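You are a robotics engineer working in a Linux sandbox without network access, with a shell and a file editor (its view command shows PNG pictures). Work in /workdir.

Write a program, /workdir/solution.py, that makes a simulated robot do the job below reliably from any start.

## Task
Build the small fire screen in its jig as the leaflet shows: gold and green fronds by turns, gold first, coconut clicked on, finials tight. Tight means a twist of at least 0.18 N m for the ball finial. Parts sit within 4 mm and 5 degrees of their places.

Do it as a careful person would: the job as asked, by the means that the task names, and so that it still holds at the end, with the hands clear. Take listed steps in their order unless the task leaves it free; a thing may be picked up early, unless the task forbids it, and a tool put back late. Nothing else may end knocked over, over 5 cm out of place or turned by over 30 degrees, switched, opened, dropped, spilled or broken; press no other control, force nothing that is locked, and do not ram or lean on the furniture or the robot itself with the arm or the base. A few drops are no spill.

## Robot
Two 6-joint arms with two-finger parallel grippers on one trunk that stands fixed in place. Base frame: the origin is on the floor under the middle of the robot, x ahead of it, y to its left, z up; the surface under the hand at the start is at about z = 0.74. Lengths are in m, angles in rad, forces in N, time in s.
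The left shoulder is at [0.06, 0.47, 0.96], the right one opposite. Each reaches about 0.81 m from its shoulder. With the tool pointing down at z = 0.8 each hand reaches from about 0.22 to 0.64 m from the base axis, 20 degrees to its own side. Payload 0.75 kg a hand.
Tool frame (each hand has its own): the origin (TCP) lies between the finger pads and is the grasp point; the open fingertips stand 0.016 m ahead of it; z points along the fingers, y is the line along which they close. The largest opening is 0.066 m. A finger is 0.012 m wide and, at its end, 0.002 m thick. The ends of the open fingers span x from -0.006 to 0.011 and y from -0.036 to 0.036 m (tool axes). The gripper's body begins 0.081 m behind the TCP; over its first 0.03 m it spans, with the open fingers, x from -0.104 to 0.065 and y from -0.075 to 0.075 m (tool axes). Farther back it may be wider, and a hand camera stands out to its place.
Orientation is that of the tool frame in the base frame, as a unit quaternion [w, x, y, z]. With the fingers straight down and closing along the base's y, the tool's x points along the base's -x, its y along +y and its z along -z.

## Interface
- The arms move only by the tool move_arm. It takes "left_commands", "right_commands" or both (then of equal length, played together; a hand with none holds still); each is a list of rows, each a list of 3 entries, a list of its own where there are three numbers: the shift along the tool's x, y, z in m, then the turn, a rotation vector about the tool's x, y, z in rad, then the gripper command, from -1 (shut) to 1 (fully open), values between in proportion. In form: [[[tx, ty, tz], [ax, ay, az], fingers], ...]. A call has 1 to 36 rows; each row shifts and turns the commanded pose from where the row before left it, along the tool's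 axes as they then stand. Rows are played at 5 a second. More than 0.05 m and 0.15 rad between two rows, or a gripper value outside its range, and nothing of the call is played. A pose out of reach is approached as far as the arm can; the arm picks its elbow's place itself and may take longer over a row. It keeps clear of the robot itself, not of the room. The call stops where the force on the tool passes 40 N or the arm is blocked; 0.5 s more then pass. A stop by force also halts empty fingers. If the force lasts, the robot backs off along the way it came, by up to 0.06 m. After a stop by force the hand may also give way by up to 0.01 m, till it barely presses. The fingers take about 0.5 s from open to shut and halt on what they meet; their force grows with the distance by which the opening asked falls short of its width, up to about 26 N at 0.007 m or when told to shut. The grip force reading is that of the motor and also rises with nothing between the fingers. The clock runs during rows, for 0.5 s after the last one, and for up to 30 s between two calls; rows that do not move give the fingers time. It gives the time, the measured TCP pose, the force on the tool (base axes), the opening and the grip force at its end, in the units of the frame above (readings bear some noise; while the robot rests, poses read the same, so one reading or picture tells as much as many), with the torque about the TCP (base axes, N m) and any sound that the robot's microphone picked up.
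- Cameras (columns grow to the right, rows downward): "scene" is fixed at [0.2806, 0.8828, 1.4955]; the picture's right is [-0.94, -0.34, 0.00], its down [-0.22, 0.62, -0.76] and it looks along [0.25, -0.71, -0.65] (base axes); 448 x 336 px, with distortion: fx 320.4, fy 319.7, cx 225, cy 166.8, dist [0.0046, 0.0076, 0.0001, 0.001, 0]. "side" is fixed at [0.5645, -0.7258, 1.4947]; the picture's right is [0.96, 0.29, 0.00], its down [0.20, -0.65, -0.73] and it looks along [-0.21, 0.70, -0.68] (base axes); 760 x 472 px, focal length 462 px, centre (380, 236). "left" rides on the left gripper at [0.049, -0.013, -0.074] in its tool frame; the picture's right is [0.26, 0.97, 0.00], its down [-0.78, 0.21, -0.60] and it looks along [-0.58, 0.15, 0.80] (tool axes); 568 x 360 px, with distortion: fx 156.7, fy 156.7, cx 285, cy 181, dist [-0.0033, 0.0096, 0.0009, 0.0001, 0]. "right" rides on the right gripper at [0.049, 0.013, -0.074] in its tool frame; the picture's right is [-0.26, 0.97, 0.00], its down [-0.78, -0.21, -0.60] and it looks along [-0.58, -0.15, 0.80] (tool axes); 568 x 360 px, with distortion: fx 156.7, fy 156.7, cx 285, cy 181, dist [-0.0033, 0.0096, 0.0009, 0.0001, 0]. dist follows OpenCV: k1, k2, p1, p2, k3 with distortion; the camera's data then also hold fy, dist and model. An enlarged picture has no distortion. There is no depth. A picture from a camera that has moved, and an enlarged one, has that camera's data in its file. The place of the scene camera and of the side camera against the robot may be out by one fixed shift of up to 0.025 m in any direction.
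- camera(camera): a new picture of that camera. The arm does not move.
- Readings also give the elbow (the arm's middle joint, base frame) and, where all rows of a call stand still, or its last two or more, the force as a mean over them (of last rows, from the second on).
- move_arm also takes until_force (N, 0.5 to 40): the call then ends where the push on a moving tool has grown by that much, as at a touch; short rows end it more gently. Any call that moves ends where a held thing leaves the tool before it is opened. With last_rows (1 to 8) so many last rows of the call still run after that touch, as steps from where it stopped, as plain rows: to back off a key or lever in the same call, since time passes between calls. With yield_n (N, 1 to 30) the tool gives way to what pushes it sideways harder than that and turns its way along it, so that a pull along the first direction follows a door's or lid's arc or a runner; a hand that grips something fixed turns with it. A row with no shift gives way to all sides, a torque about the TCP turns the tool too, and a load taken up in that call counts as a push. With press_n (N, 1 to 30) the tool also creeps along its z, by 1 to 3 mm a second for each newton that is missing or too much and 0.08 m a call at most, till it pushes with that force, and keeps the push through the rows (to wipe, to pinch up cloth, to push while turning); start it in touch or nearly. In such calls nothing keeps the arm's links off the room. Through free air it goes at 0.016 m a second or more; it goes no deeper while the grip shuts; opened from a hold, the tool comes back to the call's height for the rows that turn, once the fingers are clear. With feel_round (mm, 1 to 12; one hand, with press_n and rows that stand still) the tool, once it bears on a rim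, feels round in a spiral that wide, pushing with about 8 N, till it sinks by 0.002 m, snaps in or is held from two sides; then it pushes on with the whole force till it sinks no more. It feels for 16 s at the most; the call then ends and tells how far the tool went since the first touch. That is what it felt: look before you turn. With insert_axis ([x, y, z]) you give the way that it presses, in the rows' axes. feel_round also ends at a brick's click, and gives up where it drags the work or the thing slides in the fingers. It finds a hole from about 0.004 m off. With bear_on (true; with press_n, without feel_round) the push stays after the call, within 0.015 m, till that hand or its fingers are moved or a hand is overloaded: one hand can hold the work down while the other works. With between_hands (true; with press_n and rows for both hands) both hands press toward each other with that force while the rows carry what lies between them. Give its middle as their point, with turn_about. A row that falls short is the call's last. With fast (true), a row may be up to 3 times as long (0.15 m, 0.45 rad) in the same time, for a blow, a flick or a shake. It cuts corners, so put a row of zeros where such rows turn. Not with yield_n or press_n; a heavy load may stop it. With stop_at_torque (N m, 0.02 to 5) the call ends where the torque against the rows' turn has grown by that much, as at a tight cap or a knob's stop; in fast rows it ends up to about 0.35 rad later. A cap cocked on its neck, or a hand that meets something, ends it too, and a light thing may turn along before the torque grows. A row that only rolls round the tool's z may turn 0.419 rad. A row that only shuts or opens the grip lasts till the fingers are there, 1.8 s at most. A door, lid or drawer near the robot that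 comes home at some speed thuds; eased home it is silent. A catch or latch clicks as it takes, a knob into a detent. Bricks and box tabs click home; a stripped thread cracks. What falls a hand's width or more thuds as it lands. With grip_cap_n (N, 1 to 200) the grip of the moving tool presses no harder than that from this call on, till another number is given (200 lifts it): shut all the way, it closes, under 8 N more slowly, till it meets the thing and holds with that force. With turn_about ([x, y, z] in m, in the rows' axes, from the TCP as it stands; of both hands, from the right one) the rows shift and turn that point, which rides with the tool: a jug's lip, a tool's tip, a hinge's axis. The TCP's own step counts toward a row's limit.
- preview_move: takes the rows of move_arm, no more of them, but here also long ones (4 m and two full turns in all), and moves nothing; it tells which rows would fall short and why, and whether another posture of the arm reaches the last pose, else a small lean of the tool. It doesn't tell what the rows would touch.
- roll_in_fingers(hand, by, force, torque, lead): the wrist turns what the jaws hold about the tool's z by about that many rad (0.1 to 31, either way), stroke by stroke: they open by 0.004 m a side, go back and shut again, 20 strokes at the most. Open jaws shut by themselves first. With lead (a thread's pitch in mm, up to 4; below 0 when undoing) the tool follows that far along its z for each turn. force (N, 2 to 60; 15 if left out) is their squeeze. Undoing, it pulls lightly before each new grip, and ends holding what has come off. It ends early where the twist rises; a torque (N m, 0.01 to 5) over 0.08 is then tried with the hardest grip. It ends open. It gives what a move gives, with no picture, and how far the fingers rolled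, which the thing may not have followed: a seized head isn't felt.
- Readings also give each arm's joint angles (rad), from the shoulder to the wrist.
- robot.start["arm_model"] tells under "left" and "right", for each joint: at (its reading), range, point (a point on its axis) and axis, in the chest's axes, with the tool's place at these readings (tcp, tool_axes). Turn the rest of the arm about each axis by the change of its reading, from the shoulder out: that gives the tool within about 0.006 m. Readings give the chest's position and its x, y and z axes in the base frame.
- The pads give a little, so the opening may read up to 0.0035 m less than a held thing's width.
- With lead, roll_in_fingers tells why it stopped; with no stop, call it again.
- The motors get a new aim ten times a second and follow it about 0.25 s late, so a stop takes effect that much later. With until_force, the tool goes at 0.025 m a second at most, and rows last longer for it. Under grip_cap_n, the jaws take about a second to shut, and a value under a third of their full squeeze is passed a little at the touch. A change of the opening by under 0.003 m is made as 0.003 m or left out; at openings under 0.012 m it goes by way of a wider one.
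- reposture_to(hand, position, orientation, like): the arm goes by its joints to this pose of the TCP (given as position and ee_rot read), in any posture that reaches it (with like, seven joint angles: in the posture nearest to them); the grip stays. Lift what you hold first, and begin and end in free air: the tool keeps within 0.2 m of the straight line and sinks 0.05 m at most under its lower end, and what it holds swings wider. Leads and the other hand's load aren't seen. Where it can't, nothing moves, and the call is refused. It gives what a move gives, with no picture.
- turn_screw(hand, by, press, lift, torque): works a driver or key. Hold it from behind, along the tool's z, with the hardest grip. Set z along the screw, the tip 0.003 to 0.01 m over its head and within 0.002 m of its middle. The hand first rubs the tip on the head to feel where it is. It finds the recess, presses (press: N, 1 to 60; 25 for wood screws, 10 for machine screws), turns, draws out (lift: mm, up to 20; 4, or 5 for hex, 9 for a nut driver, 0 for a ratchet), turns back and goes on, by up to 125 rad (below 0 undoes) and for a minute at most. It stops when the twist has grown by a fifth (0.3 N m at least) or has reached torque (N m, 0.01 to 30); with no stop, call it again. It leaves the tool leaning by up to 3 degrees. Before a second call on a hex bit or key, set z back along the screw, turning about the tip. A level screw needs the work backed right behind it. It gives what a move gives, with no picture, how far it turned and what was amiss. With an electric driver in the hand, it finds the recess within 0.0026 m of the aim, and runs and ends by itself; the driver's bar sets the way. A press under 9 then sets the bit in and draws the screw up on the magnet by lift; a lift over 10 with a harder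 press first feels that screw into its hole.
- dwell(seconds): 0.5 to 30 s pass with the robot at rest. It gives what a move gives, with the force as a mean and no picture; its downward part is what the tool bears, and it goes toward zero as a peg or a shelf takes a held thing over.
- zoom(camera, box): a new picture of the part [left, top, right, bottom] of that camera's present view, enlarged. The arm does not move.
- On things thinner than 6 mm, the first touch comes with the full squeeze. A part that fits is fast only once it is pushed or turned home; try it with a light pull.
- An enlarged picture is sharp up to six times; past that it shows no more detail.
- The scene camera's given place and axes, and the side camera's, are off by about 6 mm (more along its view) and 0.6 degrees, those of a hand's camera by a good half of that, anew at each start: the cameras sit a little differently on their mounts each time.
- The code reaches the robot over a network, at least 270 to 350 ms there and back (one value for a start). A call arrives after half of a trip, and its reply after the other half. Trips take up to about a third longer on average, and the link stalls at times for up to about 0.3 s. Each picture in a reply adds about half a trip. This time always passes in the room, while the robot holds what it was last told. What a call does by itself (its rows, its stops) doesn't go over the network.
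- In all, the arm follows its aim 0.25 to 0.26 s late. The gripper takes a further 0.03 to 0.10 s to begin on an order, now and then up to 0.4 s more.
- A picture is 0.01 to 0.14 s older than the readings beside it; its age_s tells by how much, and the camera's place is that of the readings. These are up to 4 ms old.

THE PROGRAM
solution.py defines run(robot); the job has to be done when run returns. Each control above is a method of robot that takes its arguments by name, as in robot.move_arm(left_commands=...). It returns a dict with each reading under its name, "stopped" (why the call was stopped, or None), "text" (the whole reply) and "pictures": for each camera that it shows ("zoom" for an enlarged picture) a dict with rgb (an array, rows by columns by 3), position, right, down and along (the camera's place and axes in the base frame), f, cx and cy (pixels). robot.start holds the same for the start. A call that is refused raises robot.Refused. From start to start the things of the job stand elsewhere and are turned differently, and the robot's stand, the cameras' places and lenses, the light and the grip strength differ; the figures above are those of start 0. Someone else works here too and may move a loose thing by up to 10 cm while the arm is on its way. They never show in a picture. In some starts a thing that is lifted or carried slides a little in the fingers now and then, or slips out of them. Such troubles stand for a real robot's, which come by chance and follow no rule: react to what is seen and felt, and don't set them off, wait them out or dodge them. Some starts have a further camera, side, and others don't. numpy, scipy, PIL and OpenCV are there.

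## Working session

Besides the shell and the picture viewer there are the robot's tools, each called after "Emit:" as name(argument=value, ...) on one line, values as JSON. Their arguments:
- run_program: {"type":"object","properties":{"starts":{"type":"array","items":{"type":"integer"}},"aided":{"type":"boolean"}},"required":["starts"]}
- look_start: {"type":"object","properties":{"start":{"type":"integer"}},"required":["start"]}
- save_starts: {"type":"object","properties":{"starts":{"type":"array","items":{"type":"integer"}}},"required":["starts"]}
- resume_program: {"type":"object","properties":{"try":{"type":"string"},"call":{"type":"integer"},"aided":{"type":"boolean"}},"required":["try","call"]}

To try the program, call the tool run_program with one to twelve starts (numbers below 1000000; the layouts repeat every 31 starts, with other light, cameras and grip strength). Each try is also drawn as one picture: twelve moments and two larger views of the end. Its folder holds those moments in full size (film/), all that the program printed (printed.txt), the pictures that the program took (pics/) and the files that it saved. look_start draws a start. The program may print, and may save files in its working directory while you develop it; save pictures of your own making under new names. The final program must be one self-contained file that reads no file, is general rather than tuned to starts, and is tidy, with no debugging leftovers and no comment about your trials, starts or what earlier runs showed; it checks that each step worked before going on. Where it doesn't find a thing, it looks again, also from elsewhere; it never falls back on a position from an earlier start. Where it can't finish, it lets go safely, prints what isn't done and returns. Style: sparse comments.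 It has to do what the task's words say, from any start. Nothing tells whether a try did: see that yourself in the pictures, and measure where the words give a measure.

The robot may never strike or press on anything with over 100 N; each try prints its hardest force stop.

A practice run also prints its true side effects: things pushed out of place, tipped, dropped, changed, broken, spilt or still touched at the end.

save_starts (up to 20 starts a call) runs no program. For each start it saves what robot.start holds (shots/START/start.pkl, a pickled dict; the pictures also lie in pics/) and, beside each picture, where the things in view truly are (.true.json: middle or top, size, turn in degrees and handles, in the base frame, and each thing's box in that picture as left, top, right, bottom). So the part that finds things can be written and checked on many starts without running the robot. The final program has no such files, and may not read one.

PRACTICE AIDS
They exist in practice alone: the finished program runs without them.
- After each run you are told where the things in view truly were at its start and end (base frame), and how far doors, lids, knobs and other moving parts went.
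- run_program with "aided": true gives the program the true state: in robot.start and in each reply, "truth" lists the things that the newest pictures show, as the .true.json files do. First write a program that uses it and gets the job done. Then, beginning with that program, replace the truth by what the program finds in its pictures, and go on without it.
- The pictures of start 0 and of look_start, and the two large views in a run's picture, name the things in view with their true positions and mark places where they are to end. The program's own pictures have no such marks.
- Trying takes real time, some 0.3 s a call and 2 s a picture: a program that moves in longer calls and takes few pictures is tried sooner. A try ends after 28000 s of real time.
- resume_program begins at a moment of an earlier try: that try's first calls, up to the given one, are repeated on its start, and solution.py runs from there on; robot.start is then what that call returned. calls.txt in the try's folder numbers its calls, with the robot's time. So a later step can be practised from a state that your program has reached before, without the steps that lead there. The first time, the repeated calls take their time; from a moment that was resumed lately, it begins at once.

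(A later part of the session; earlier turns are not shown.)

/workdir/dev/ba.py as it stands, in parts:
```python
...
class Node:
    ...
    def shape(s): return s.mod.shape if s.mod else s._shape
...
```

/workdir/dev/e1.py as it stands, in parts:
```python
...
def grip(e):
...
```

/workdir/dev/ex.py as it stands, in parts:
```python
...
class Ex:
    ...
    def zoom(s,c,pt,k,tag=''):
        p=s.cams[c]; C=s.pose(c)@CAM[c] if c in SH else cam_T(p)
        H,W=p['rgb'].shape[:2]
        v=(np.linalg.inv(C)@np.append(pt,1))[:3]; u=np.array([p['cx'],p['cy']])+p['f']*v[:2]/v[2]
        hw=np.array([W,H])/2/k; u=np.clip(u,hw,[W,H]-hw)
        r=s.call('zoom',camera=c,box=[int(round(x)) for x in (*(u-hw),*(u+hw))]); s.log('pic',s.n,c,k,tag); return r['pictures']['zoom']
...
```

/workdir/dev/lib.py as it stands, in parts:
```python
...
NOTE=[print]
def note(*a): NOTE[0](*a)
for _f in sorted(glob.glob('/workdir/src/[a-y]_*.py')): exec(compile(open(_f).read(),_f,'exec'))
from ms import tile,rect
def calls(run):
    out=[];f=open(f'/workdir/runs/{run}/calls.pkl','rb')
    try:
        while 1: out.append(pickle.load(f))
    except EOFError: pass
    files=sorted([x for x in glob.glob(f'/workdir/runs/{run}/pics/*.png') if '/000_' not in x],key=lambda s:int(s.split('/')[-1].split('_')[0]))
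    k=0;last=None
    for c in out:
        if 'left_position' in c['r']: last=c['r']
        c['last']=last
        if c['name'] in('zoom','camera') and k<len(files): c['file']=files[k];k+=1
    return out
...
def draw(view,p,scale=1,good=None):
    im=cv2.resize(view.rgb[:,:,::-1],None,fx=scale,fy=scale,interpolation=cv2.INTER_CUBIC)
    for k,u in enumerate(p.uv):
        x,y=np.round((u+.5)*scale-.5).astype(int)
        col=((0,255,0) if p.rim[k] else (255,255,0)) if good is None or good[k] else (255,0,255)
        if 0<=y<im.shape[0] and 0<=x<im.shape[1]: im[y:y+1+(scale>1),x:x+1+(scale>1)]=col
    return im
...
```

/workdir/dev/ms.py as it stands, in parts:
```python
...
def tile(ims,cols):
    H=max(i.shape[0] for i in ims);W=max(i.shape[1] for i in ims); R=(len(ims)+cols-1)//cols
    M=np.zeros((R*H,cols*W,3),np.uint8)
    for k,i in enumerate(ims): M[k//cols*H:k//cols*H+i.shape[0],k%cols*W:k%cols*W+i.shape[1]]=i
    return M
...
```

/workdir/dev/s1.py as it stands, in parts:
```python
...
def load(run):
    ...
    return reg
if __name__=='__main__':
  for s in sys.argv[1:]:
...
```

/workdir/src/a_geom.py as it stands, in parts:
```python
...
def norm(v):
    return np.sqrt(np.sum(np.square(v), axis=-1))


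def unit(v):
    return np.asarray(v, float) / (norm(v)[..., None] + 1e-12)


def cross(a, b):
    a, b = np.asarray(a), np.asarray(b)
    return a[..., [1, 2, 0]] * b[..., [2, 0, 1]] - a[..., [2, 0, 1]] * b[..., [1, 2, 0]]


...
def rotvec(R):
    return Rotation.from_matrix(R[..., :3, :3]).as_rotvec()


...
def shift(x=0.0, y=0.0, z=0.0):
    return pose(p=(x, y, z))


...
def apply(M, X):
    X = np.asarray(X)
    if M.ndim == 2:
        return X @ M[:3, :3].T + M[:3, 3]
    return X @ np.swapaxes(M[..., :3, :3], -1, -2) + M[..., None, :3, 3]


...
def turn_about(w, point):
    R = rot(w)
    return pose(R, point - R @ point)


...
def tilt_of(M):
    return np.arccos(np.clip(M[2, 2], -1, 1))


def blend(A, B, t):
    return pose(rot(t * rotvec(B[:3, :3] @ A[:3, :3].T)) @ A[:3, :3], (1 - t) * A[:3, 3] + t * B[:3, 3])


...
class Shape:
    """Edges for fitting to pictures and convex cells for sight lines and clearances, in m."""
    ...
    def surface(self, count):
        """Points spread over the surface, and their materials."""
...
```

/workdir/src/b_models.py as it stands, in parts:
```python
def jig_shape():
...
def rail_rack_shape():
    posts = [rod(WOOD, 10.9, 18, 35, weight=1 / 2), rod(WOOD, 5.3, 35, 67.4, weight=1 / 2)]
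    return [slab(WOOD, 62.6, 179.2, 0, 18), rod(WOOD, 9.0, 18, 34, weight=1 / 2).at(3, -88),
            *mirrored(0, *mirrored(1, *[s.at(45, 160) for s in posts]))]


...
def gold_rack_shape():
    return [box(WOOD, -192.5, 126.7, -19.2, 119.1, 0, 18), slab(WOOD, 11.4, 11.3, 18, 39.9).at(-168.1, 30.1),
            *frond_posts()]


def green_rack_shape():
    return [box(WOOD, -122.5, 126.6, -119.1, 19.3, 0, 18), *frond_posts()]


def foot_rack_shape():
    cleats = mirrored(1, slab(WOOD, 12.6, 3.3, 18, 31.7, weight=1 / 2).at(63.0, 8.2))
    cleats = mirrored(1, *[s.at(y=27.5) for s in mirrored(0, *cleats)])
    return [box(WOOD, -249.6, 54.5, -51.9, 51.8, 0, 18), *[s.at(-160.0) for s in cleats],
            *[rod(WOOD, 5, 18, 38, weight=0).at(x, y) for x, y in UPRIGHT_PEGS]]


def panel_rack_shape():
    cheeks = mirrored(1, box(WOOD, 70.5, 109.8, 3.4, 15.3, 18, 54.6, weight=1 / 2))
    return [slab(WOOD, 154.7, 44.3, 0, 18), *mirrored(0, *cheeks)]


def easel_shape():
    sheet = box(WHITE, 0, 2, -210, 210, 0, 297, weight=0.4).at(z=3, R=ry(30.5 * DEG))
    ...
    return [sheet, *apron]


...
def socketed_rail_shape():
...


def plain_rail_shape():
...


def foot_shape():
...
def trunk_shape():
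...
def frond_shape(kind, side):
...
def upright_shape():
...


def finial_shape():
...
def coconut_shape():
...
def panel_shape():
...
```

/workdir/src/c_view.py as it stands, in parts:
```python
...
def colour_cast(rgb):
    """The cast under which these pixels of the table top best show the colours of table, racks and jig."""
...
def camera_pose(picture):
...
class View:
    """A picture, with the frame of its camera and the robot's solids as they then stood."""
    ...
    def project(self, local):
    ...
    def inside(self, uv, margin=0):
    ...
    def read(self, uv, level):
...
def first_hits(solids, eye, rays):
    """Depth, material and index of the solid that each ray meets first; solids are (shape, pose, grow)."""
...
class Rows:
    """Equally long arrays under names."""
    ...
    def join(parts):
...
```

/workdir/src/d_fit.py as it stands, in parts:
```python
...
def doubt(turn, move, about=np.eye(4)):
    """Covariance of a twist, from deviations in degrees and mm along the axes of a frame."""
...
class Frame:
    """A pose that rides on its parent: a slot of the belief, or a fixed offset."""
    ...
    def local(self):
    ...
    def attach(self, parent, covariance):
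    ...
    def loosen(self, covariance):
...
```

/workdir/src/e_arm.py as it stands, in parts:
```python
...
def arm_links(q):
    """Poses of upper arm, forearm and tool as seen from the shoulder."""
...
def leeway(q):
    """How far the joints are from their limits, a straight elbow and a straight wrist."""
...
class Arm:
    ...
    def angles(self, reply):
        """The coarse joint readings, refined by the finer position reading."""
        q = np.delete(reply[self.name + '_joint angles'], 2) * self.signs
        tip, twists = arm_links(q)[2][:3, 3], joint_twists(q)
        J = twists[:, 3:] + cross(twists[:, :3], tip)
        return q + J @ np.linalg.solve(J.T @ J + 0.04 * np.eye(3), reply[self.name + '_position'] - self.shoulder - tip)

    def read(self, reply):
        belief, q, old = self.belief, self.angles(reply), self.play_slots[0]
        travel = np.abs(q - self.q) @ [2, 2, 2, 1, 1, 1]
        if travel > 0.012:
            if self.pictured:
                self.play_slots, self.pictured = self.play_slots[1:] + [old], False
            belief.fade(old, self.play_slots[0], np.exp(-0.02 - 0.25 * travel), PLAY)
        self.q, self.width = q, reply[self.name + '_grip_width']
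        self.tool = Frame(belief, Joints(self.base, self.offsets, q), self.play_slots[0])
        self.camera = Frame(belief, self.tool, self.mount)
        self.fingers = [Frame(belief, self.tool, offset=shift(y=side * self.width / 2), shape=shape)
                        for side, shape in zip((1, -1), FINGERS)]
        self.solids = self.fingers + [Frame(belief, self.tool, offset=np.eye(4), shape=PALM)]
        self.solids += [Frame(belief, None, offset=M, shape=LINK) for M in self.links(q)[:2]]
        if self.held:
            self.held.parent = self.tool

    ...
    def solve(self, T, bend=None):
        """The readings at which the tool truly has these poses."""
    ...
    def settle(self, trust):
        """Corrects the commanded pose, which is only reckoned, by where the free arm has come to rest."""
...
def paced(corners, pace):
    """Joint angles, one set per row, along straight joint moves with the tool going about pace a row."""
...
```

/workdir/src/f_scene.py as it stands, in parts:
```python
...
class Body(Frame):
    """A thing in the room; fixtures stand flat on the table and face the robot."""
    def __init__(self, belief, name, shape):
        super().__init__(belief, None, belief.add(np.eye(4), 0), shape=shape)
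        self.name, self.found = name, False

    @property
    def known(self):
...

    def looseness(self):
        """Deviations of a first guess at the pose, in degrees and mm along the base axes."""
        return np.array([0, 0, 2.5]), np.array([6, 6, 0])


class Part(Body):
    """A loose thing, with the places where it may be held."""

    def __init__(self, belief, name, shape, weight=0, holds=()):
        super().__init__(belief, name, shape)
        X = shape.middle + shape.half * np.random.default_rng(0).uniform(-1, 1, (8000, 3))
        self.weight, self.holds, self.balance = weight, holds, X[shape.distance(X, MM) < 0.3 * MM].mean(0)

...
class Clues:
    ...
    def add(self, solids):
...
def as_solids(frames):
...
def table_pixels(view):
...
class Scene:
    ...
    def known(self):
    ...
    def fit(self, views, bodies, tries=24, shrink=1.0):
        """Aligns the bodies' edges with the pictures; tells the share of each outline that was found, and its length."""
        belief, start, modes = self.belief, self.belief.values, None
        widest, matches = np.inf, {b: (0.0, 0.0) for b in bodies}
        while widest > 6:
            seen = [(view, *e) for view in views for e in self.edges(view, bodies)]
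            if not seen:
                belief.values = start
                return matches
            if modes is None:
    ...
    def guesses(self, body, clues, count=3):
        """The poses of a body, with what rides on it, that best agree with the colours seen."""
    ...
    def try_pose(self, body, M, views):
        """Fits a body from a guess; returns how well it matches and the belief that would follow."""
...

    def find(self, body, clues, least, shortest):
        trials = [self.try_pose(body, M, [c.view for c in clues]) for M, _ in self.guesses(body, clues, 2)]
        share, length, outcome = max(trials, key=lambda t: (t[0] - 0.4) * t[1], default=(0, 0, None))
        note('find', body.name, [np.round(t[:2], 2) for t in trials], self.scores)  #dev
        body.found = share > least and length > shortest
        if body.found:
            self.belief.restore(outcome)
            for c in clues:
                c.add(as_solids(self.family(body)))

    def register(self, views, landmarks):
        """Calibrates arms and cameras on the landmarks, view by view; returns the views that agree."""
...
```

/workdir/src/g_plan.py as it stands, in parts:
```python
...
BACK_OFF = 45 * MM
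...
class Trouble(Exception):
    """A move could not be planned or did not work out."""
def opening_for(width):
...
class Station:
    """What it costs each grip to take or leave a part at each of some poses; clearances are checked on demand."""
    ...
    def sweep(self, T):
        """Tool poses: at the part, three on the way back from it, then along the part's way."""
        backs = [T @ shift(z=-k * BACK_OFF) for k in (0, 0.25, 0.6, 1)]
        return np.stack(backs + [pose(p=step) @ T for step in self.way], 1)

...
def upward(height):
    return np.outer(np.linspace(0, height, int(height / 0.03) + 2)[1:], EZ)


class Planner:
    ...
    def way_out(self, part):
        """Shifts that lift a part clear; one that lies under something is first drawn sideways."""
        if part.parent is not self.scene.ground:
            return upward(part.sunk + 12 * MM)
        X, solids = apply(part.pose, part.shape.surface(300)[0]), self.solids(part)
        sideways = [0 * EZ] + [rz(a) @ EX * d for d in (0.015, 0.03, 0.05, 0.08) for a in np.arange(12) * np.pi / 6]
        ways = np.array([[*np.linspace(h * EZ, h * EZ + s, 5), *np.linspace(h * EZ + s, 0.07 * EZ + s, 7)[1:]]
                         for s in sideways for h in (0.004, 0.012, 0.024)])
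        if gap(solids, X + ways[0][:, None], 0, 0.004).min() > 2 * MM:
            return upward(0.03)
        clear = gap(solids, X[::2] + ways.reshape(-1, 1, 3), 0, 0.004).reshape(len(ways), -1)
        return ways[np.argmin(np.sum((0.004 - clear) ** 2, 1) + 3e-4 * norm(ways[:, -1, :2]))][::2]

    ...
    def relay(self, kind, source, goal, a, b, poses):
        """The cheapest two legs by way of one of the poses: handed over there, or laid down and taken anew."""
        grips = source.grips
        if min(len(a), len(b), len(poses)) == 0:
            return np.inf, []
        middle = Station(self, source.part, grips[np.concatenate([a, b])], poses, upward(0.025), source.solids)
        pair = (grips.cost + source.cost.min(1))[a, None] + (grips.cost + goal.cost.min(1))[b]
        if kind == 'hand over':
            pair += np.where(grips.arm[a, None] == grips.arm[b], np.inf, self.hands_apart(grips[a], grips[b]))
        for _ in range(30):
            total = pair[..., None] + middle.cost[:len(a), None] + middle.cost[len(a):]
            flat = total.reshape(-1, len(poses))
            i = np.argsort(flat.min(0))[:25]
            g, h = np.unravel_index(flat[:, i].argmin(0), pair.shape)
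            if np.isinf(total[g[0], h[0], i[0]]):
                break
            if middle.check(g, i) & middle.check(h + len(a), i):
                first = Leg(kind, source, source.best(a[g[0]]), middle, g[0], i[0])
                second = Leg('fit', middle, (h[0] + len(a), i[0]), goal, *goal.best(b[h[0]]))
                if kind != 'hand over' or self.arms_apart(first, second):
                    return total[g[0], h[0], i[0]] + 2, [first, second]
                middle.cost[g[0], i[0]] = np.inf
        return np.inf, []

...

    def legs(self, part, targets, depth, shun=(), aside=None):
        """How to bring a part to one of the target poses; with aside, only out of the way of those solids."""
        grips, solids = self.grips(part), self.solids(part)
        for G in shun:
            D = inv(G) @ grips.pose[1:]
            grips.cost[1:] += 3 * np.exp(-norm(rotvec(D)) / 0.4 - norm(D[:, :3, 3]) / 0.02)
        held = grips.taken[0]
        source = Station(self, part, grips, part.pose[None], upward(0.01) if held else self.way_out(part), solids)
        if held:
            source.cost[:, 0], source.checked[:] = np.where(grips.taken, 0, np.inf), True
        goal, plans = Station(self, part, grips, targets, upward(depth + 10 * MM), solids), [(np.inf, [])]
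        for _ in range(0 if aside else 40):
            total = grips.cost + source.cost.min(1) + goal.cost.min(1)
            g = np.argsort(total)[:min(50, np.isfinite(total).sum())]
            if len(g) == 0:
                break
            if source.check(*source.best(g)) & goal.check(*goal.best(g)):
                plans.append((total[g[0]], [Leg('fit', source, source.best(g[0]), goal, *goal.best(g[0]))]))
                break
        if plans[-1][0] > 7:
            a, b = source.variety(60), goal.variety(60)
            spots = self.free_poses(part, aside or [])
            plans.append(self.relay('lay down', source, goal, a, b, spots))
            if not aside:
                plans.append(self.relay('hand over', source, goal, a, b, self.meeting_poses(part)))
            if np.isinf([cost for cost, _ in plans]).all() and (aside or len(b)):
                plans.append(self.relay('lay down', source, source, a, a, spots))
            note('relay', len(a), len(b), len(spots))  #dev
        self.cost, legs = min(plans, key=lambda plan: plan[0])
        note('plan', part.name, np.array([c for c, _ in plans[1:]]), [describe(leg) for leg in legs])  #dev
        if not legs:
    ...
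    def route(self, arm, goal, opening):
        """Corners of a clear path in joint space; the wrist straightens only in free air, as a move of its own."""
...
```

```bash
cd /workdir/src; python - <<'E'
import re
s=open('g_plan.py').read()
s=s.replace("[pose(p=step) @ T for step in self.way]","[step @ T for step in self.way]")
s=s.replace("return np.outer(np.linspace(0, height, int(height / 0.03) + 2)[1:], EZ)","return pose(p=np.outer(np.linspace(0, height, int(height / 0.03) + 2)[1:], EZ))")
s=s.replace("return ways[np.argmin(np.sum((0.004 - clear) ** 2, 1) + 3e-4 * norm(ways[:, -1, :2]))][::2]","return pose(p=ways[np.argmin(np.sum((0.004 - clear) ** 2, 1) + 3e-4 * norm(ways[:, -1, :2]))][::2])")
s=s.replace("def legs(self, part, targets, depth, shun=(), aside=None):","def legs(self, part, targets, way, shun=(), aside=None):")
s=s.replace("Station(self, part, grips, targets, upward(depth + 10 * MM), solids)","Station(self, part, grips, targets, way, solids)")
open('g_plan.py','w').write(s)
s=open('f_scene.py').read()
s=s.replace('''    def __init__(self, belief, name, shape, weight=0, holds=()):
        super().__init__(belief, name, shape)
''','''    def __init__(self, belief, name, shape, weight=0, holds=(), stands=False):
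        super().__init__(belief, name, shape)
        self.stands, self.sunk = stands, 0.0
''')
s=s.replace('''    def looseness(self):
        return np.array([4, 4, 5]), np.array([3, 3, 3])
''','''    def rests_well(self, M):
        return M[:, 2, 2] > 0.99 if self.stands else np.abs(M[:, 2, 2]) < 0.7

    def looseness(self):
        return np.array([4, 4, 5]), np.array([3, 3, 3])
''')
s=s.replace('''        self.name, self.found = name, False
''','''        self.name, self.found, self.wobble = name, False, doubt((0, 0, 0.02), (0.1, 0.1, 0))
        self.dots = shape.surface(60)[0]
''')
open('f_scene.py','w').write(s)
E
cat > h_kit.py <<'E'
# ---------------------------------------------------------------- the kit

AROUND = range(0, 360, 20)
FROND_KINDS = 'drooping', 'arching', 'rising', 'upright'
SPINDLE_Y, TRUNK_TOP, SPINDLE_TOP, HUB = 29.9, 97.8, 170.4, 8.0


def at(x=0.0, y=0.0, z=0.0, R=np.eye(3)):
    return pose(R, np.array([x, y, z]) * MM)


def about(*azimuths):
    return [a + half for a in azimuths for half in (0, 180)]


def foot_holds():
    return [(at(z=72), 12.8, AROUND, (2, 8), 0), (at(z=58), 12.8, AROUND, (4,), 0.3), (at(z=38), 23.8, AROUND, (8,), 0.8),
            *[(at(x, 0, 26), 7.6, (0, 180), (9,), 1) for x in (-30, 30)]]


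def rail_holds():
    return [(at(0, y, 12.1, rx(90 * DEG)), 21.8, about(*range(50, 131, 10)), (2, 7), abs(y) / 100) for y in range(-90, 91, 15)]


def trunk_holds():
    stations = [(1.3, 20, 11, 22.2), (7.6, 40, 21, 21.2), (16.6, 60, 28, 20.4), (27.2, 80, 23, 19.4)]
    return [(at(0, y, z, rx(-lean * DEG)), width, AROUND, (4, 8), 0) for y, z, lean, width in stations]


def frond_holds():
    return [(at(z=HUB / 2), 20.8, about(*range(45, 136, 15)), (10,), 0)]


def upright_holds():
    return [(at(z=z), 21.6, range(0, 360, 30), (2,), abs(z - 110) / 200) for z in (50, 90, 130, 180)]


def panel_holds():
    return [(at(x, 0, 198.4), 4.8, (0, 180), (0, 7), abs(x) / 100) for x in range(-140, 141, 20)]


class Seat:
    """A place in the screen: what goes there, on which hosts, and how far it slides down to get there."""

    def __init__(self, name, hosts, offset, symmetry, depth):
        self.name, self.hosts, self.offset, self.depth, self.part = name, hosts, offset, depth * MM, None
        self.spins = pose(rz(np.arange(symmetry) * 2 * np.pi / symmetry))

    def pose(self, height=0.0):
        ends = [host.part.pose @ self.offset @ shift(z=height) for host in self.hosts]
        if len(ends) == 1:
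            return ends[0]
        left, right = (M[:3, 3] for M in ends)
        y = unit(left - right)
        x = unit(cross(y, EZ))
        return pose(np.column_stack([x, y, cross(x, y)]), (left + right) / 2)

    def way(self):
        return upward(self.depth + 10 * MM)


class PanelSeat(Seat):
    def way(self):
        """The panel swings in between the uprights from the side away from the tree."""
        M, lift = self.pose(), upward(self.depth + 10 * MM)
        swings = [turn_about(M[:3, 0] * -k * 6 * DEG, apply(M, 0.4 * EZ)) for k in (0.5, 1)]
        return np.array([*lift, *[lift[-1] @ swing for swing in swings]])


def stock(scene):
    """Adds fixtures and parts to the scene, the racked ones in their places on the racks."""
    def fixture(name, lofts):
        scene.bodies.append(Body(scene.belief, name, Shape(lofts)))
        return scene.bodies[-1]

    def part(name, lofts, weight, holds, rack=None, place=None, sunk=0, stands=False):
        new = Part(scene.belief, name, Shape(lofts), weight, holds, stands)
        if rack:
            new.put(rack, place, doubt(0.4, 0.3))
            new.found, new.sunk = True, sunk * MM
        scene.bodies.append(new)

    rack = fixture('rail rack', rail_rack_shape())
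    scene.jig = fixture('jig', jig_shape())
    part('socketed rail', socketed_rail_shape(), 2.5, rail_holds(), rack, at(45, 0, 35), 33)
    part('plain rail', plain_rail_shape(), 2.0, rail_holds(), rack, at(-45, 0, 35), 33)
    for colour, side, lofts in (('green', -1, green_rack_shape()), ('gold', 1, gold_rack_shape())):
        rack = fixture(colour + ' rack', lofts)
        for kind, (x, z) in enumerate(FROND_POSTS):
            place = at(x, 0, z + 0.4, rx(-side * 2.5 * DEG))
            part(f'{FROND_KINDS[kind]} {colour} frond', frond_shape(kind, side), 0.2, frond_holds(), rack, place, 13)
    rack = fixture('foot rack', foot_rack_shape())
    for x, y in UPRIGHT_PEGS:
        part('upright', upright_shape(), 1.2, upright_holds(), rack, at(x, y, 18), 22)
    part('panel', panel_shape(), 2.0, panel_holds(), fixture('panel rack', panel_rack_shape()), at(z=18), 37)
    fixture('easel', easel_shape())
    part('trunk', trunk_shape(), 1.0, trunk_holds())
    for _ in range(2):
        part('foot', foot_shape(), 1.0, foot_holds())
    for _ in range(2):
        part('finial', finial_shape(), 0.4, [(at(z=27.6), 26.6, AROUND, (4,), 0)], stands=True)
    part('coconut', coconut_shape(), 0.2, [(at(z=15), 22, AROUND, (6,), 0)], stands=True)


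def leaflet(jig):
    """The seats in the order of assembly."""
    base = Seat('jig', [], None, 1, 0)
    base.part = jig
    feet = [Seat('foot', [base], at(0, y, 10), 2, 21) for y in (160, -160)]
    rail = Seat('socketed rail', feet, at(z=42.7), 1, 52)
    trunk = Seat('trunk', [rail], at(-42.1, -88, 28.8), 1, 27)
    names = [f'{kind} {colour} frond' for kind in FROND_KINDS for colour in ('gold', 'green')] + ['coconut']
    heights = TRUNK_TOP + HUB * np.arange(9)
    tree = [Seat(name, [trunk], at(0, SPINDLE_Y, z), 18 if name == 'coconut' else 1, SPINDLE_TOP - z)
            for name, z in zip(names, heights)]
    uprights = [Seat('upright', [foot], at(z=66.9), 18, 28) for foot in feet]
    panel = PanelSeat('panel', [rail], at(z=24, R=rz(90 * DEG)), 2, 20)
    top = Seat('plain rail', uprights, at(z=201.4), 2, 34)
    finials = [Seat('finial', [upright], at(z=225.6), 18, 10) for upright in uprights]
    return [*feet, rail, trunk, *tree, *uprights, panel, top, *finials]
E
cat > i_motion.py <<'E'
# ---------------------------------------------------------------- moving

def aim(place, heading, pitch, roll=0):
    return pose(rz(heading * DEG) @ ry(np.pi - pitch * DEG) @ rz(roll * DEG), place)


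def lookouts(side):
    """Tool poses from which a hand's camera covers its half of the table; the last one is where it rests."""
    return [aim((0.30, 0.20 * side, 1.15), -20 * side, 20), aim((0.50, 0.30 * side, 1.15), -20 * side, 20, 140 * side),
            aim((0.46, 0.56 * side, 1.12), -60 * side, 25), aim((0.36, 0.55 * side, 1.15), 0, 15),
            aim((0.24, 0.36 * side, 1.10), -45 * side, 45)]


def apart(A, B):
    """Distance and angle between two poses."""
    D = inv(A) @ B
    return norm(D[:3, 3]), norm(rotvec(D))


class Motion:
    def __init__(self, robot, planner):
        self.robot, self.planner, self.arms, self.heard = robot, planner, planner.arms, ''

    def call(self, control, **arguments):
        try:
            reply = control(**arguments)
        except self.robot.Refused as refusal:
            raise Trouble(f'a move was refused: {refusal}')
        for arm in self.arms:
            arm.read(reply)
        self.heard += reply['text']
        return reply

    def play(self, paths, opening=None, **options):
        """Plays joint paths of one or both arms; the fingers go to the opening halfway through."""
        count = max(map(len, paths.values()))
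        for first in range(0, count, 36):
            steps = range(first, min(first + 36, count))
            rows = {arm.name + '_commands': arm.rows([path[min(k, len(path) - 1)] for k in steps],
                                                     [arm.opening if opening is None or k < count // 2 else opening for k in steps])
                    for arm, path in paths.items()}
            reply = self.call(self.robot.move_arm, **rows, **options)
            if reply['stopped']:
                for arm in paths:
                    arm.push = np.zeros(6)
                    arm.settle(1)
                raise Trouble(f'a move was stopped: {reply["stopped"]}')
        return reply

    def sweep(self, goals, trust=0.5):
        """Takes both arms straight to these joint angles, high above the table."""
        self.play({arm: paced([arm.q, q], 0.04) for arm, q in zip(self.arms, goals)})
        for arm in self.arms:
            arm.settle(trust)

    def travel(self, arm, T, bend=1, opening=None):
        goal, path = arm.solve(T, np.sign(bend)), []
        if leeway(goal) < -0.02:
            raise Trouble(f'the {arm.name} arm does not reach')
        corners = self.planner.route(arm, goal, max(arm.width, opening or 0))
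        for a, b in zip(corners, corners[1:]):
            if a[4] * b[4] > 0:
                path += paced([a, b], 0.03 if arm.held else 0.04)
                continue
            if path:
                self.play({arm: path})
            M, path = arm_links(b)[2], [b]
            self.call(self.robot.reposture_to, hand=arm.name, position=(M[:3, 3] + arm.shoulder).tolist(),
                      orientation=np.roll(Rotation.from_matrix(M[:3, :3]).as_quat(), 1).tolist(),
                      like=np.insert(b * arm.signs, 2, 0).tolist())
            arm.settle(1)
        self.play({arm: path}, opening)
        note('travel', arm.name, len(corners), len(path), miss(arm.tool.pose, T), arm.q)  #dev
        arm.settle(0.5)

    def line(self, arm, poses, pace):
        steps, last = [], arm.tool.pose
        for T in poses:
            distance, angle = apart(last, T)
            count = int(max(distance / pace, angle / min(0.11, 10 * pace))) + 1
            steps += [blend(last, T, (k + 1) / count) for k in range(count)]
            last = T
        path = arm.solve(np.array(steps))
        if leeway(path).min() < -0.06 or np.abs(np.diff([arm.q, *path], axis=0)).max() > 0.8:
            raise Trouble(f'the {arm.name} arm cannot follow a straight line')
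        return [*path, path[-1]]

    def glide(self, arm, poses, pace=0.012, **options):
        """Moves the tool along straight lines through these poses."""
        reply = self.play({arm: self.line(arm, poses, pace)}, **options)
        note('  glide', miss(arm.tool.pose, poses[-1]), np.array(reply[arm.name + '_wrist_force']), np.array(reply[arm.name + '_wrist_torque']))  #dev
        return reply

    def home_in(self, arm, T, within, point=np.zeros(3)):
        """Brings a point that rides on the free tool close to where it is with the tool at T."""
        for _ in range(4):
            if norm(apply(arm.tool.pose, point) - apply(T, point)) < within and apart(arm.tool.pose, T)[1] < 15 * within:
                return
            self.glide(arm, [T])
            arm.settle(0.5)

    def set_fingers(self, arm, opening):
        row, arm.opening = [[0, 0, 0], [0, 0, 0], float(2 * min(opening, WIDE_OPEN) / WIDE_OPEN - 1)], opening
        self.call(self.robot.move_arm, **{arm.name + '_commands': [row, row]})

    def park(self, arm):
        T = lookouts(arm.side)[-1]
        if np.abs(arm.q - arm.solve(T, 1)).max() > 0.15:
            self.travel(arm, T, opening=WIDE_OPEN)
E
cat > j_sight.py <<'E'
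# ---------------------------------------------------------------- looking

MATCHED = 0.5


class Sight:
    """Takes pictures and keeps the scene in step with them."""

    def __init__(self, robot, scene, motion):
        self.robot, self.scene, self.motion, self.arms = robot, scene, motion, motion.arms
        self.lenses, self.hands = {}, {arm.name: arm for arm in self.arms}
        for name, picture in robot.start['pictures'].items():
            slot = None if name in self.hands else scene.belief.add(camera_pose(picture), doubt(0.6, 14))
            self.lenses[name] = View(picture, name, Frame(scene.belief, None, slot), [])

    def frame(self, camera):
        return self.hands[camera].camera if camera in self.hands else self.lenses[camera].frame

    def robot_solids(self):
        return [solid for arm in self.arms for solid in arm.solids]

    def picture(self, camera, X=None):
        """A picture, enlarged to frame the points X if they are given."""
        lens, frame = self.lenses[camera], self.frame(camera)
        uv = np.array([(0, 0), lens.size]) if X is None else np.clip(lens.project(apply(inv(frame.pose), X)), 0, lens.size)
        half = np.clip((np.ptp(uv, axis=0) / lens.size).max() / 2, 1 / 12, 1 / 2) * lens.size
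        middle = np.clip((uv.min(0) + uv.max(0)) / 2, half, lens.size - half)
        reply = self.robot.zoom(camera=camera, box=[int(round(v)) for v in (*(middle - half), *(middle + half))])
        view = View(reply['pictures']['zoom'], camera, frame, self.robot_solids())
        view.cast = lens.cast
        for arm in self.arms:
            arm.pictured = True
        return view

    def visible(self, camera, body):
        """The share of a body that nothing else hides from a camera."""
        lens, C, X = self.lenses[camera], self.frame(camera).pose, apply(body.pose, body.dots)
        others = as_solids([b for b in self.scene.known() if b is not body] + self.robot_solids())
        clear = first_hits(others, C[:3, 3], unit(X - C[:3, 3]))[0] > norm(X - C[:3, 3])
        return np.mean(clear & lens.inside(lens.project(apply(inv(C), X))))

    def close_ups(self, body, X, margin):
        X = (X[:, None] + margin * np.concatenate([np.eye(3), -np.eye(3)])).reshape(-1, 3)
        return [self.picture(camera, X) for camera in self.lenses if self.visible(camera, body) > 0.2]

    def check(self, part, slack, hosts=(), around=()):
        """Measures a part anew, which may have shifted by slack (degrees, mm); false if it is not seen there."""
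        scene, bodies = self.scene, [part]
        X = np.concatenate([apply(M, part.dots) for M in (part.pose, *around)])
        views = self.close_ups(part, X, 0.015)
        if isinstance(part.parent, Body):
            hosts = [*hosts, part.parent]
        elif not hosts:
            fixtures = [b for b in scene.known() if not isinstance(b, Part)]
            hosts = sorted(fixtures, key=lambda b: norm(b.middle - part.middle))[:2]
        for host in hosts:
            while isinstance(host, Body) and host not in bodies:
                host.loosen(host.wobble)
                bodies, host = bodies + [host], host.parent
        bodies += [f for arm in self.arms for f in arm.fingers if norm(arm.tool.pose[:3, 3] - part.middle) < 0.2]
        state = scene.belief.state()
        for widen in (1, 3):
            part.loosen(widen ** 2 * doubt(*slack, shift(*part.balance)))
            matches = scene.fit(views, bodies, 24 * widen)
            share, length = matches[part]
            show(scene, views, part, matches, state)  #dev
            if share > MATCHED and length > 80:
                return True
            scene.belief.restore(state)
        return False

    def overview(self):
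        return [self.picture(camera) for camera in self.lenses]

    def tour(self):
        """Pictures of the whole table from the hands' lookouts and the fixed cameras."""
        views = []
        for k, poses in enumerate(zip(*[lookouts(arm.side) for arm in self.arms])):
            self.motion.sweep([arm.solve(T, 1) for arm, T in zip(self.arms, poses)])
            views += [self.picture(camera) for camera in self.hands]
        return views + [self.picture(camera) for camera in self.lenses if camera not in self.hands]

    def search(self, part, clues):
        """Looks closely at the places where the clues suggest that a loose part lies."""
        scene, part.found, part.sunk = self.scene, False, 0.0
        for M, _ in scene.guesses(part, clues):
            part.put(scene.ground, M, 0)
            views = self.close_ups(part, part.middle[None], part.shape.reach + 0.03)
            if views:
                scene.find(part, scene.clues(views), 0.6, 150, [M])
            if part.found:
                for c in clues:
                    c.add(as_solids([part]))
                return

    def survey(self):
        """Calibrates cameras and arms, and finds everything on the table."""
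        scene = self.scene
        self.motion.sweep([arm.q - (0, 0.25, 0, 0, 0, 0) for arm in self.arms], 1)
        views = self.tour()
        for camera, lens in self.lenses.items():
            own = [view for view in views if view.camera == camera]
            lens.cast = colour_cast(np.concatenate([table_pixels(view) for view in own]))
            for view in own:
                view.cast = lens.cast
            for view in own[:3] if camera in self.hands else ():
                scene.fit([view], [f for f in view.robot if f.parent is view.frame.parent and f.shape in FINGERS])
        fixtures = [b for b in scene.bodies if not isinstance(b, Part)]
        scene.register(views, fixtures[:2])
        clues = scene.clues(views)
        for body in fixtures:
            if not body.found:
                scene.find(body, clues, 0.35 if body.name == 'easel' else 0.55, 500)
        state = scene.belief.state()
        matches = scene.fit(views, scene.known(), shrink=0.1)
        scene.belief.restore(state)
        note('survey', {b.name: round(float(m[0]), 2) for b, m in matches.items()})  #dev
        for body, (share, _) in matches.items():
            body.found = share > 0.3
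        for part in scene.bodies:
            if isinstance(part, Part) and not part.known:
                self.search(part, clues)
E
python - <<'E'
s=open('/workdir/src/f_scene.py').read()
s=s.replace('''    def find(self, body, clues, least, shortest):
        trials = [self.try_pose(body, M, [c.view for c in clues]) for M, _ in self.guesses(body, clues, 2)]
''','''    def find(self, body, clues, least, shortest, hunches=()):
        poses = [M for M, _ in self.guesses(body, clues, 2)] + list(hunches)
        trials = [self.try_pose(body, M, [c.view for c in clues]) for M in poses]
''')
open('/workdir/src/f_scene.py','w').write(s)
E
cat > k_job.py <<'E'
# ---------------------------------------------------------------- the job

class Job:
    def __init__(self, robot):
        self.scene = Scene()
        self.arms = [Arm(self.scene.belief, name, robot.start) for name in ('left', 'right')]
        stock(self.scene)
        self.seats, self.planner = leaflet(self.scene.jig), Planner(self.scene, self.arms)
        self.motion = Motion(robot, self.planner)
        self.sight = Sight(robot, self.scene, self.motion)

    def other(self, arm):
        return self.arms[1 - self.arms.index(arm)]

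    def require(self, part, *arguments):
        if not self.sight.check(part, *arguments):
            part.found = False
            raise Trouble(f'the {part.name} is not where it was expected')

    def take(self, part, leg):
        arm, motion, G, planned = leg.arm, self.motion, leg.grip.pose, part.pose
        giver = self.other(arm)
        if not giver.held:
            motion.park(giver)
        motion.travel(arm, part.pose @ G @ shift(z=-BACK_OFF), leg.q_from[4], opening_for(leg.grip.width))
        self.require(part, (1.5, 1.5))
        distance, angle = apart(planned @ G, part.pose @ G)
        if distance > 6 * MM or angle > 8 * DEG:
            raise Trouble(f'the {part.name} has moved')
        T = part.pose @ G
        motion.glide(arm, [T @ shift(z=-0.75 * BACK_OFF), T @ shift(z=-3 * MM), T])
        motion.home_in(arm, T, 1.5 * MM)
        motion.set_fingers(arm, 0)
        note('grip', part.name, round(arm.width * 1e3, 1), leg.grip.width * 1e3)  #dev
        if not -4.5 * MM < arm.width - leg.grip.width < 2.5 * MM:
            motion.set_fingers(arm, opening_for(max(arm.width, leg.grip.width)))
            motion.glide(arm, [arm.tool.pose @ shift(z=-BACK_OFF)])
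            raise Trouble(f'the fingers missed the {part.name}')
        part.attach(arm.tool, doubt(1, 1, G))
        if giver.held:
            self.let_go(giver)
        arm.held, arm.grip = part, leg.grip
        if leg.way_out is not None:
            motion.glide(arm, leg.way_out @ arm.tool.pose, 0.008)
            self.require(part, (3, 2))
        motion.park(giver)

    def let_go(self, arm):
        arm.held = None
        self.motion.set_fingers(arm, opening_for(arm.grip.width))
        self.motion.glide(arm, [arm.tool.pose @ shift(z=-BACK_OFF)])

    def lay_down(self, part, leg):
        arm, motion = leg.arm, self.motion
        motion.travel(arm, leg.way_in[-1] @ leg.target @ inv(part.local), leg.q_to[4])
        self.require(part, (1.5, 1))
        T = leg.target @ inv(part.local)
        motion.glide(arm, [shift(z=8 * MM) @ T, shift(z=-MM) @ T], 0.005)
        part.attach(self.scene.ground, doubt(4, 3, shift(*part.balance)))
        self.let_go(arm)
        self.require(part, (2, 2))

    def insert(self, part, seat, leg):
        arm, motion, hosts = leg.arm, self.motion, [host.part for host in seat.hosts]
        spin = seat.spins[norm(rotvec(inv(seat.pose() @ seat.spins) @ leg.target)).argmin()]

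        def tool_at(height):
            return seat.pose(height) @ spin @ inv(part.local)

        def height():
            return apply(inv(seat.pose()), part.pose[:3, 3])[2]

        way = seat.way()
        motion.travel(arm, way[-1] @ tool_at(0), leg.q_to[4])
        self.require(part, (1.5, 1), hosts, [leg.target])
        motion.glide(arm, [step @ tool_at(0) for step in way[::-1] if tilt_of(step) > 0] + [tool_at(seat.depth + k * MM) for k in (10, 3)])
        arm.settle(0.5)
        self.require(part, (0.3, 0.3), hosts, [seat.pose(seat.depth - 0.01) @ spin])
        motion.home_in(arm, tool_at(seat.depth + 2 * MM), 0.8 * MM, part.local[:3, 3])
        level, step = seat.depth, 6 * MM
        while level > 0:
            level, step = max(level - step, 0), 1.5 * step
            motion.glide(arm, [tool_at(level if level > 0 else -2 * MM)], 0.005)
            note('  level', round(level * 1e3, 1), round(height() * 1e3, 1))  #dev
            if height() - level > 2.5 * MM:
                angles = np.linspace(0, 4 * np.pi, 17)
                shakes = [pose(rz(3 * DEG * np.sin(1.5 * a) * (len(seat.spins) == 1 == len(hosts))), 1.5 * MM * rz(a) @ EX) for a in angles]
                M = seat.pose(max(level - 2 * MM, height() - 5 * MM))
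                motion.glide(arm, [M @ shake @ spin @ inv(part.local) for shake in shakes] + [tool_at(level)], 0.005)
                note('  shaken', round(level * 1e3, 1), round(height() * 1e3, 1))  #dev
            if height() - level > 2.5 * MM:
                self.sight.check(part, (2, 1.5), hosts)  #dev
                motion.glide(arm, [tool_at(seat.depth + 10 * MM)], 0.008)
                raise Trouble(f'the {part.name} does not go in')
        motion.glide(arm, [arm.tool.pose])
        self.require(part, (1.5, 1), hosts)
        note('held at', miss(part.pose, seat.pose() @ spin))  #dev
        part.attach(hosts[0], doubt(1, 0.7))
        part.sunk, part.wobble = seat.depth, doubt(0.3, 0.15)
        self.let_go(arm)
        self.require(part, (1, 0.7), hosts)
        note('seated', part.name, miss(part.pose, seat.pose() @ spin))  #dev
        seat.part = part

    def choose(self, seat):
        used = [s.part for s in self.seats]
        parts = [b for b in self.scene.bodies if b.name == seat.name and b not in used]
        held = [arm.held for arm in self.arms if arm.held in parts]
        return held[0] if held else max(parts, key=lambda b: (b.known, b.pose[1, 3]))

    def fill(self, seat):
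        shun = []
        for _ in range(3):
            try:
                part = self.choose(seat)
                if not part.known:
                    raise RuntimeError('lost')  #dev
                legs = self.planner.legs(part, seat.pose() @ seat.spins, seat.way(), shun)
                for leg in legs:
                    if leg.arm.held is not part:
                        shun.append(leg.grip.pose)
                        self.take(part, leg)
                    if leg.kind == 'hand over':
                        self.motion.travel(leg.arm, leg.target @ inv(part.local), leg.q_to[4])
                    elif leg.kind == 'lay down':
                        self.lay_down(part, leg)
                        break
                    else:
                        return self.insert(part, seat, leg)
            except Trouble as trouble:
                note('TROUBLE', trouble)  #dev
        raise RuntimeError('gave up')  #dev
E
cd ../dev; cat > dbg.py <<'E'
"dev helpers that the #dev lines call"
np.set_printoptions(suppress=True,linewidth=200,precision=2)
SHOW=[None]
def miss(A,B): return f'{np.round((A[:3,3]-B[:3,3])*1e3,1)}mm {np.round(rotvec(A[:3,:3]@B[:3,:3].T)/DEG,1)}deg'
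def describe(leg):
    g=leg.grip; t=lambda q:round(np.arccos(-arm_links(q)[2][2,2])/DEG)
    return f'{leg.kind} {leg.arm.name} at {np.round(g.point*1e3).astype(int).tolist()} tilt {t(leg.q_from)}>{t(leg.q_to)} lee {leeway(leg.q_from):.2f} {leeway(leg.q_to):.2f} q4 {leg.q_from[4]:.1f} {leg.q_to[4]:.1f}'
def show(scene,views,part,matches,state):
    new=scene.belief.values; M=part.pose; scene.belief.values=state[0]; M0=part.pose; scene.belief.values=new
    note('look',part.name,[v.camera for v in views],miss(M,M0),' '.join(f'{getattr(b,"name","f")[:9]}:{m[0]:.2f}/{m[1]:.0f}' for b,m in matches.items() if m[1]>0))
    if SHOW[0] and views and any(m[1] for m in matches.values()):
        seen,like=scene.last; ims=[]; k=0; P={}
        for v,_,p,_ in seen: p.like=like[k:k+len(p)]; k+=len(p); P.setdefault(v,[]).append(p)
        for v in views:
            if v in P: p=Rows.join(P[v]); ims.append(draw(v,p,1,p.like>.1))
            else: ims.append(v.rgb[:,:,::-1])
        cv2.imwrite(SHOW[0](),tile([cv2.resize(i,(568,353),interpolation=cv2.INTER_AREA) if i.shape[1]>600 else i for i in ims],2),[1,88])
E
python - <<'E'
s=open('/workdir/dev/lib.py').read()
s=s.replace("from ms import tile,rect\n","from ms import tile,rect\nexec(open('/workdir/dev/dbg.py').read())\n")
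s=s.replace("im[y:y+1+(scale>1),x:x+1+(scale>1)]=col","im[y:y+2,x:x+2]=col")
open('/workdir/dev/lib.py','w').write(s)
E
cat > p1.py <<'E'
"planner dry run on surveyed worlds"
from lib import *
class Fake:
    class Refused(Exception): pass
    def __init__(s,run):
        s.cs=calls(run); s.start=s.cs[0]['r']; s.k=0
        for c,p in s.start['pictures'].items(): p['rgb']=cv2.imread(f'/workdir/runs/{run}/pics/000_{c}.png') if os.path.exists(f'/workdir/runs/{run}/pics/000_{c}.png') else np.zeros({'scene':(336,448,3),'side':(472,760,3)}.get(c,(360,568,3)))
def world(n):
    f=f'/workdir/ck/w{n}.pkl'; r=Fake(f'007_start{n}'); J=Job(r); S=J.scene
    if os.path.exists(f): restore(J,pickle.load(open(f,'rb'))); return J
    V=[]
    for c in r.cs[1:19]:
        if 'left_position' in c['r']:
            if len(V)>=10: break
            for a in J.arms: a.read(c['r'])
        if 'file' in c:
            p=dict(c['r']['pictures']['zoom']); p['rgb']=np.ascontiguousarray(cv2.imread(c['file'])[:,:,::-1]); n=c['kw']['camera']
            for a in J.arms: a.pictured=True
            V.append(View(p,n,J.sight.frame(n),J.sight.robot_solids()))
    V.sort(key=lambda v:v.camera not in J.sight.hands)
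    J.motion.sweep=lambda *a:0; J.sight.tour=lambda:V; J.sight.search=lambda part,clues:(setattr(part,'found',False),part.put(S.ground,np.eye(4),0),S.find(part,clues,.5,60))
    NOTE[0]=lambda *a:0; J.sight.survey()
    for b in S.bodies:
        if getattr(b,'stands',0): b.put(S.ground,shift(*b.middle[:2],TABLE_Z),doubt(1,1))
    for a in J.arms: a.q=a.solve(lookouts(a.side)[-1],1)
    pickle.dump(snapshot(J),open(f,'wb')); restore(J,snapshot(J)); return J
def dry(J,route=False):
    out=[]
    for seat in J.seats:
        part=J.choose(seat); t=time.time()
        try:
            if not part.known: raise Trouble('unknown')
            legs=J.planner.legs(part,seat.pose()@seat.spins,seat.way()); txt=f'{J.planner.cost:.0f}'+''.join(l.arm.name[0].upper()+{'fit':'','lay down':'_','hand over':'>'}[l.kind] for l in legs)
        except Trouble as e: txt='XXX' if part.known else '?'
        out.append(''.join(w[:2] for w in seat.name.split()[:2])+':'+txt+(f'({time.time()-t:.0f}s)' if time.time()-t>2 else ''))
        h=seat.hosts[0].part; part.put(h,inv(h.pose)@seat.pose(),doubt(.1,.1)); part.found=True; seat.part=part
    return ' '.join(out)
if __name__=='__main__':
  for n in sys.argv[1:]:
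    J=world(n); NOTE[0]=print if len(sys.argv)==2 else lambda *a:0; t=time.time()
    print(n,J.scene.jig.pose[:2,3],dry(J),round(time.time()-t))
E
cat >> dbg.py <<'E'
def snapshot(J):
    S=J.scene; ix=lambda b:None if b is None else 'ground' if b is S.ground else S.bodies.index(b) if b in S.bodies else 'tool'
    return dict(belief=S.belief.state(),bodies=[(ix(b.parent),b.found,getattr(b,'sunk',0),b.wobble) for b in S.bodies],seats=[ix(s.part) for s in J.seats],
      casts={c:l.cast for c,l in J.sight.lenses.items()},
      arms=[({k:getattr(a,k,None) for k in 'play_slots opening sense q commanded width grip'.split()},ix(a.held)) for a in J.arms])
def restore(J,d):
    S=J.scene; S.belief.restore(d['belief']); ob=lambda i:None if i is None else S.ground if i in('ground','tool') else S.bodies[i]
    for b,(p,b.found,b.sunk,b.wobble) in zip(S.bodies,d['bodies']): b.parent=ob(p)
    for s,i in zip(J.seats,d['seats']): s.part=ob(i)
    for c,l in J.sight.lenses.items(): l.cast=d['casts'][c]
    for a,(v,h) in zip(J.arms,d['arms']):
        a.__dict__.update(v); a.held=ob(h); setq(a,a.q)
def setq(a,q):
    a.q=q; a.read({a.name+'_joint angles':np.insert(q*a.signs,2,0),a.name+'_position':arm_links(q)[2][:3,3]+a.shoulder,a.name+'_grip_width':a.width})
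E
mkdir -p ../ck; time python p1.py 31
```

```text
relay 60 60 27
plan foot [ inf 6.55] ['hand over right at [0, 0, 38] tilt 60>22 lee 0.26 0.66 q4 1.0 1.0', 'fit left at [0, 0, 72] tilt 72>36 lee 0.54 0.48 q4 0.6 0.6']
plan foot [0.46] ['fit right at [0, 0, 72] tilt 41>36 lee 0.61 0.41 q4 0.7 0.6']
plan socketed rail [0.58] ['fit left at [0, 0, 12] tilt 11>11 lee 0.60 0.31 q4 0.7 1.1']
relay 2 60 103
plan trunk [  inf 10.27] ['hand over left at [0, 17, 60] tilt 34>46 lee 0.22 0.51 q4 1.2 1.3', 'fit right at [0, 27, 80] tilt 65>50 lee 0.57 0.42 q4 1.0 0.7']
plan drooping gold frond [1.31] ['fit left at [0, 0, 4] tilt 51>48 lee 0.42 0.54 q4 1.3 0.9']
plan drooping green frond [3.48] ['fit right at [0, 0, 4] tilt 39>36 lee 0.30 0.25 q4 0.8 0.9']
plan arching gold frond [1.42] ['fit left at [0, 0, 4] tilt 39>36 lee 0.61 0.43 q4 1.1 1.1']
relay 10 24 98
plan arching green frond [inf inf inf] []
relay 57 15 120
plan rising gold frond [inf inf inf] []
relay 16 15 91
plan rising green frond [inf inf inf] []
relay 52 3 120
plan upright gold frond [inf inf inf] []
relay 29 0 120
plan upright green frond [inf inf] []
relay 60 1 99
plan coconut [inf inf inf] []
relay 60 55 17
plan upright [ inf 3.35] ['hand over right at [0, 0, 180] tilt 61>64 lee 0.74 0.63 q4 0.8 0.7', 'fit left at [0, 0, 90] tilt 70>84 lee 0.50 0.58 q4 1.5 1.3']
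plan upright [0.57] ['fit right at [0, 0, 130] tilt 71>73 lee 0.62 0.44 q4 1.0 1.0']
plan panel [3.17] ['fit left at [-20, 0, 198] tilt 36>36 lee 0.50 0.28 q4 0.6 1.4']
plan plain rail [4.45] ['fit left at [0, 15, 12] tilt 42>42 lee 0.41 0.30 q4 0.5 1.3']
plan finial [1.07] ['fit left at [0, 0, 28] tilt 36>36 lee 0.28 0.58 q4 0.4 1.2']
plan finial [0.42] ['fit right at [0, 0, 28] tilt 48>48 lee 0.59 0.43 q4 0.9 0.8']
31 [0.54 0.12] fo:7R>L(5s) fo:0R sora:1L tr:10L>R drgo:1L drgr:3R argo:1L argr:XXX rigo:XXX rigr:XXX upgo:XXX upgr:XXX co:XXX(3s) up:3R>L(3s) up:1R pa:3L plra:4L fi:1L fi:0R 20
real	0m27.634s
user	0m27.419s
sys	0m0.196s
```

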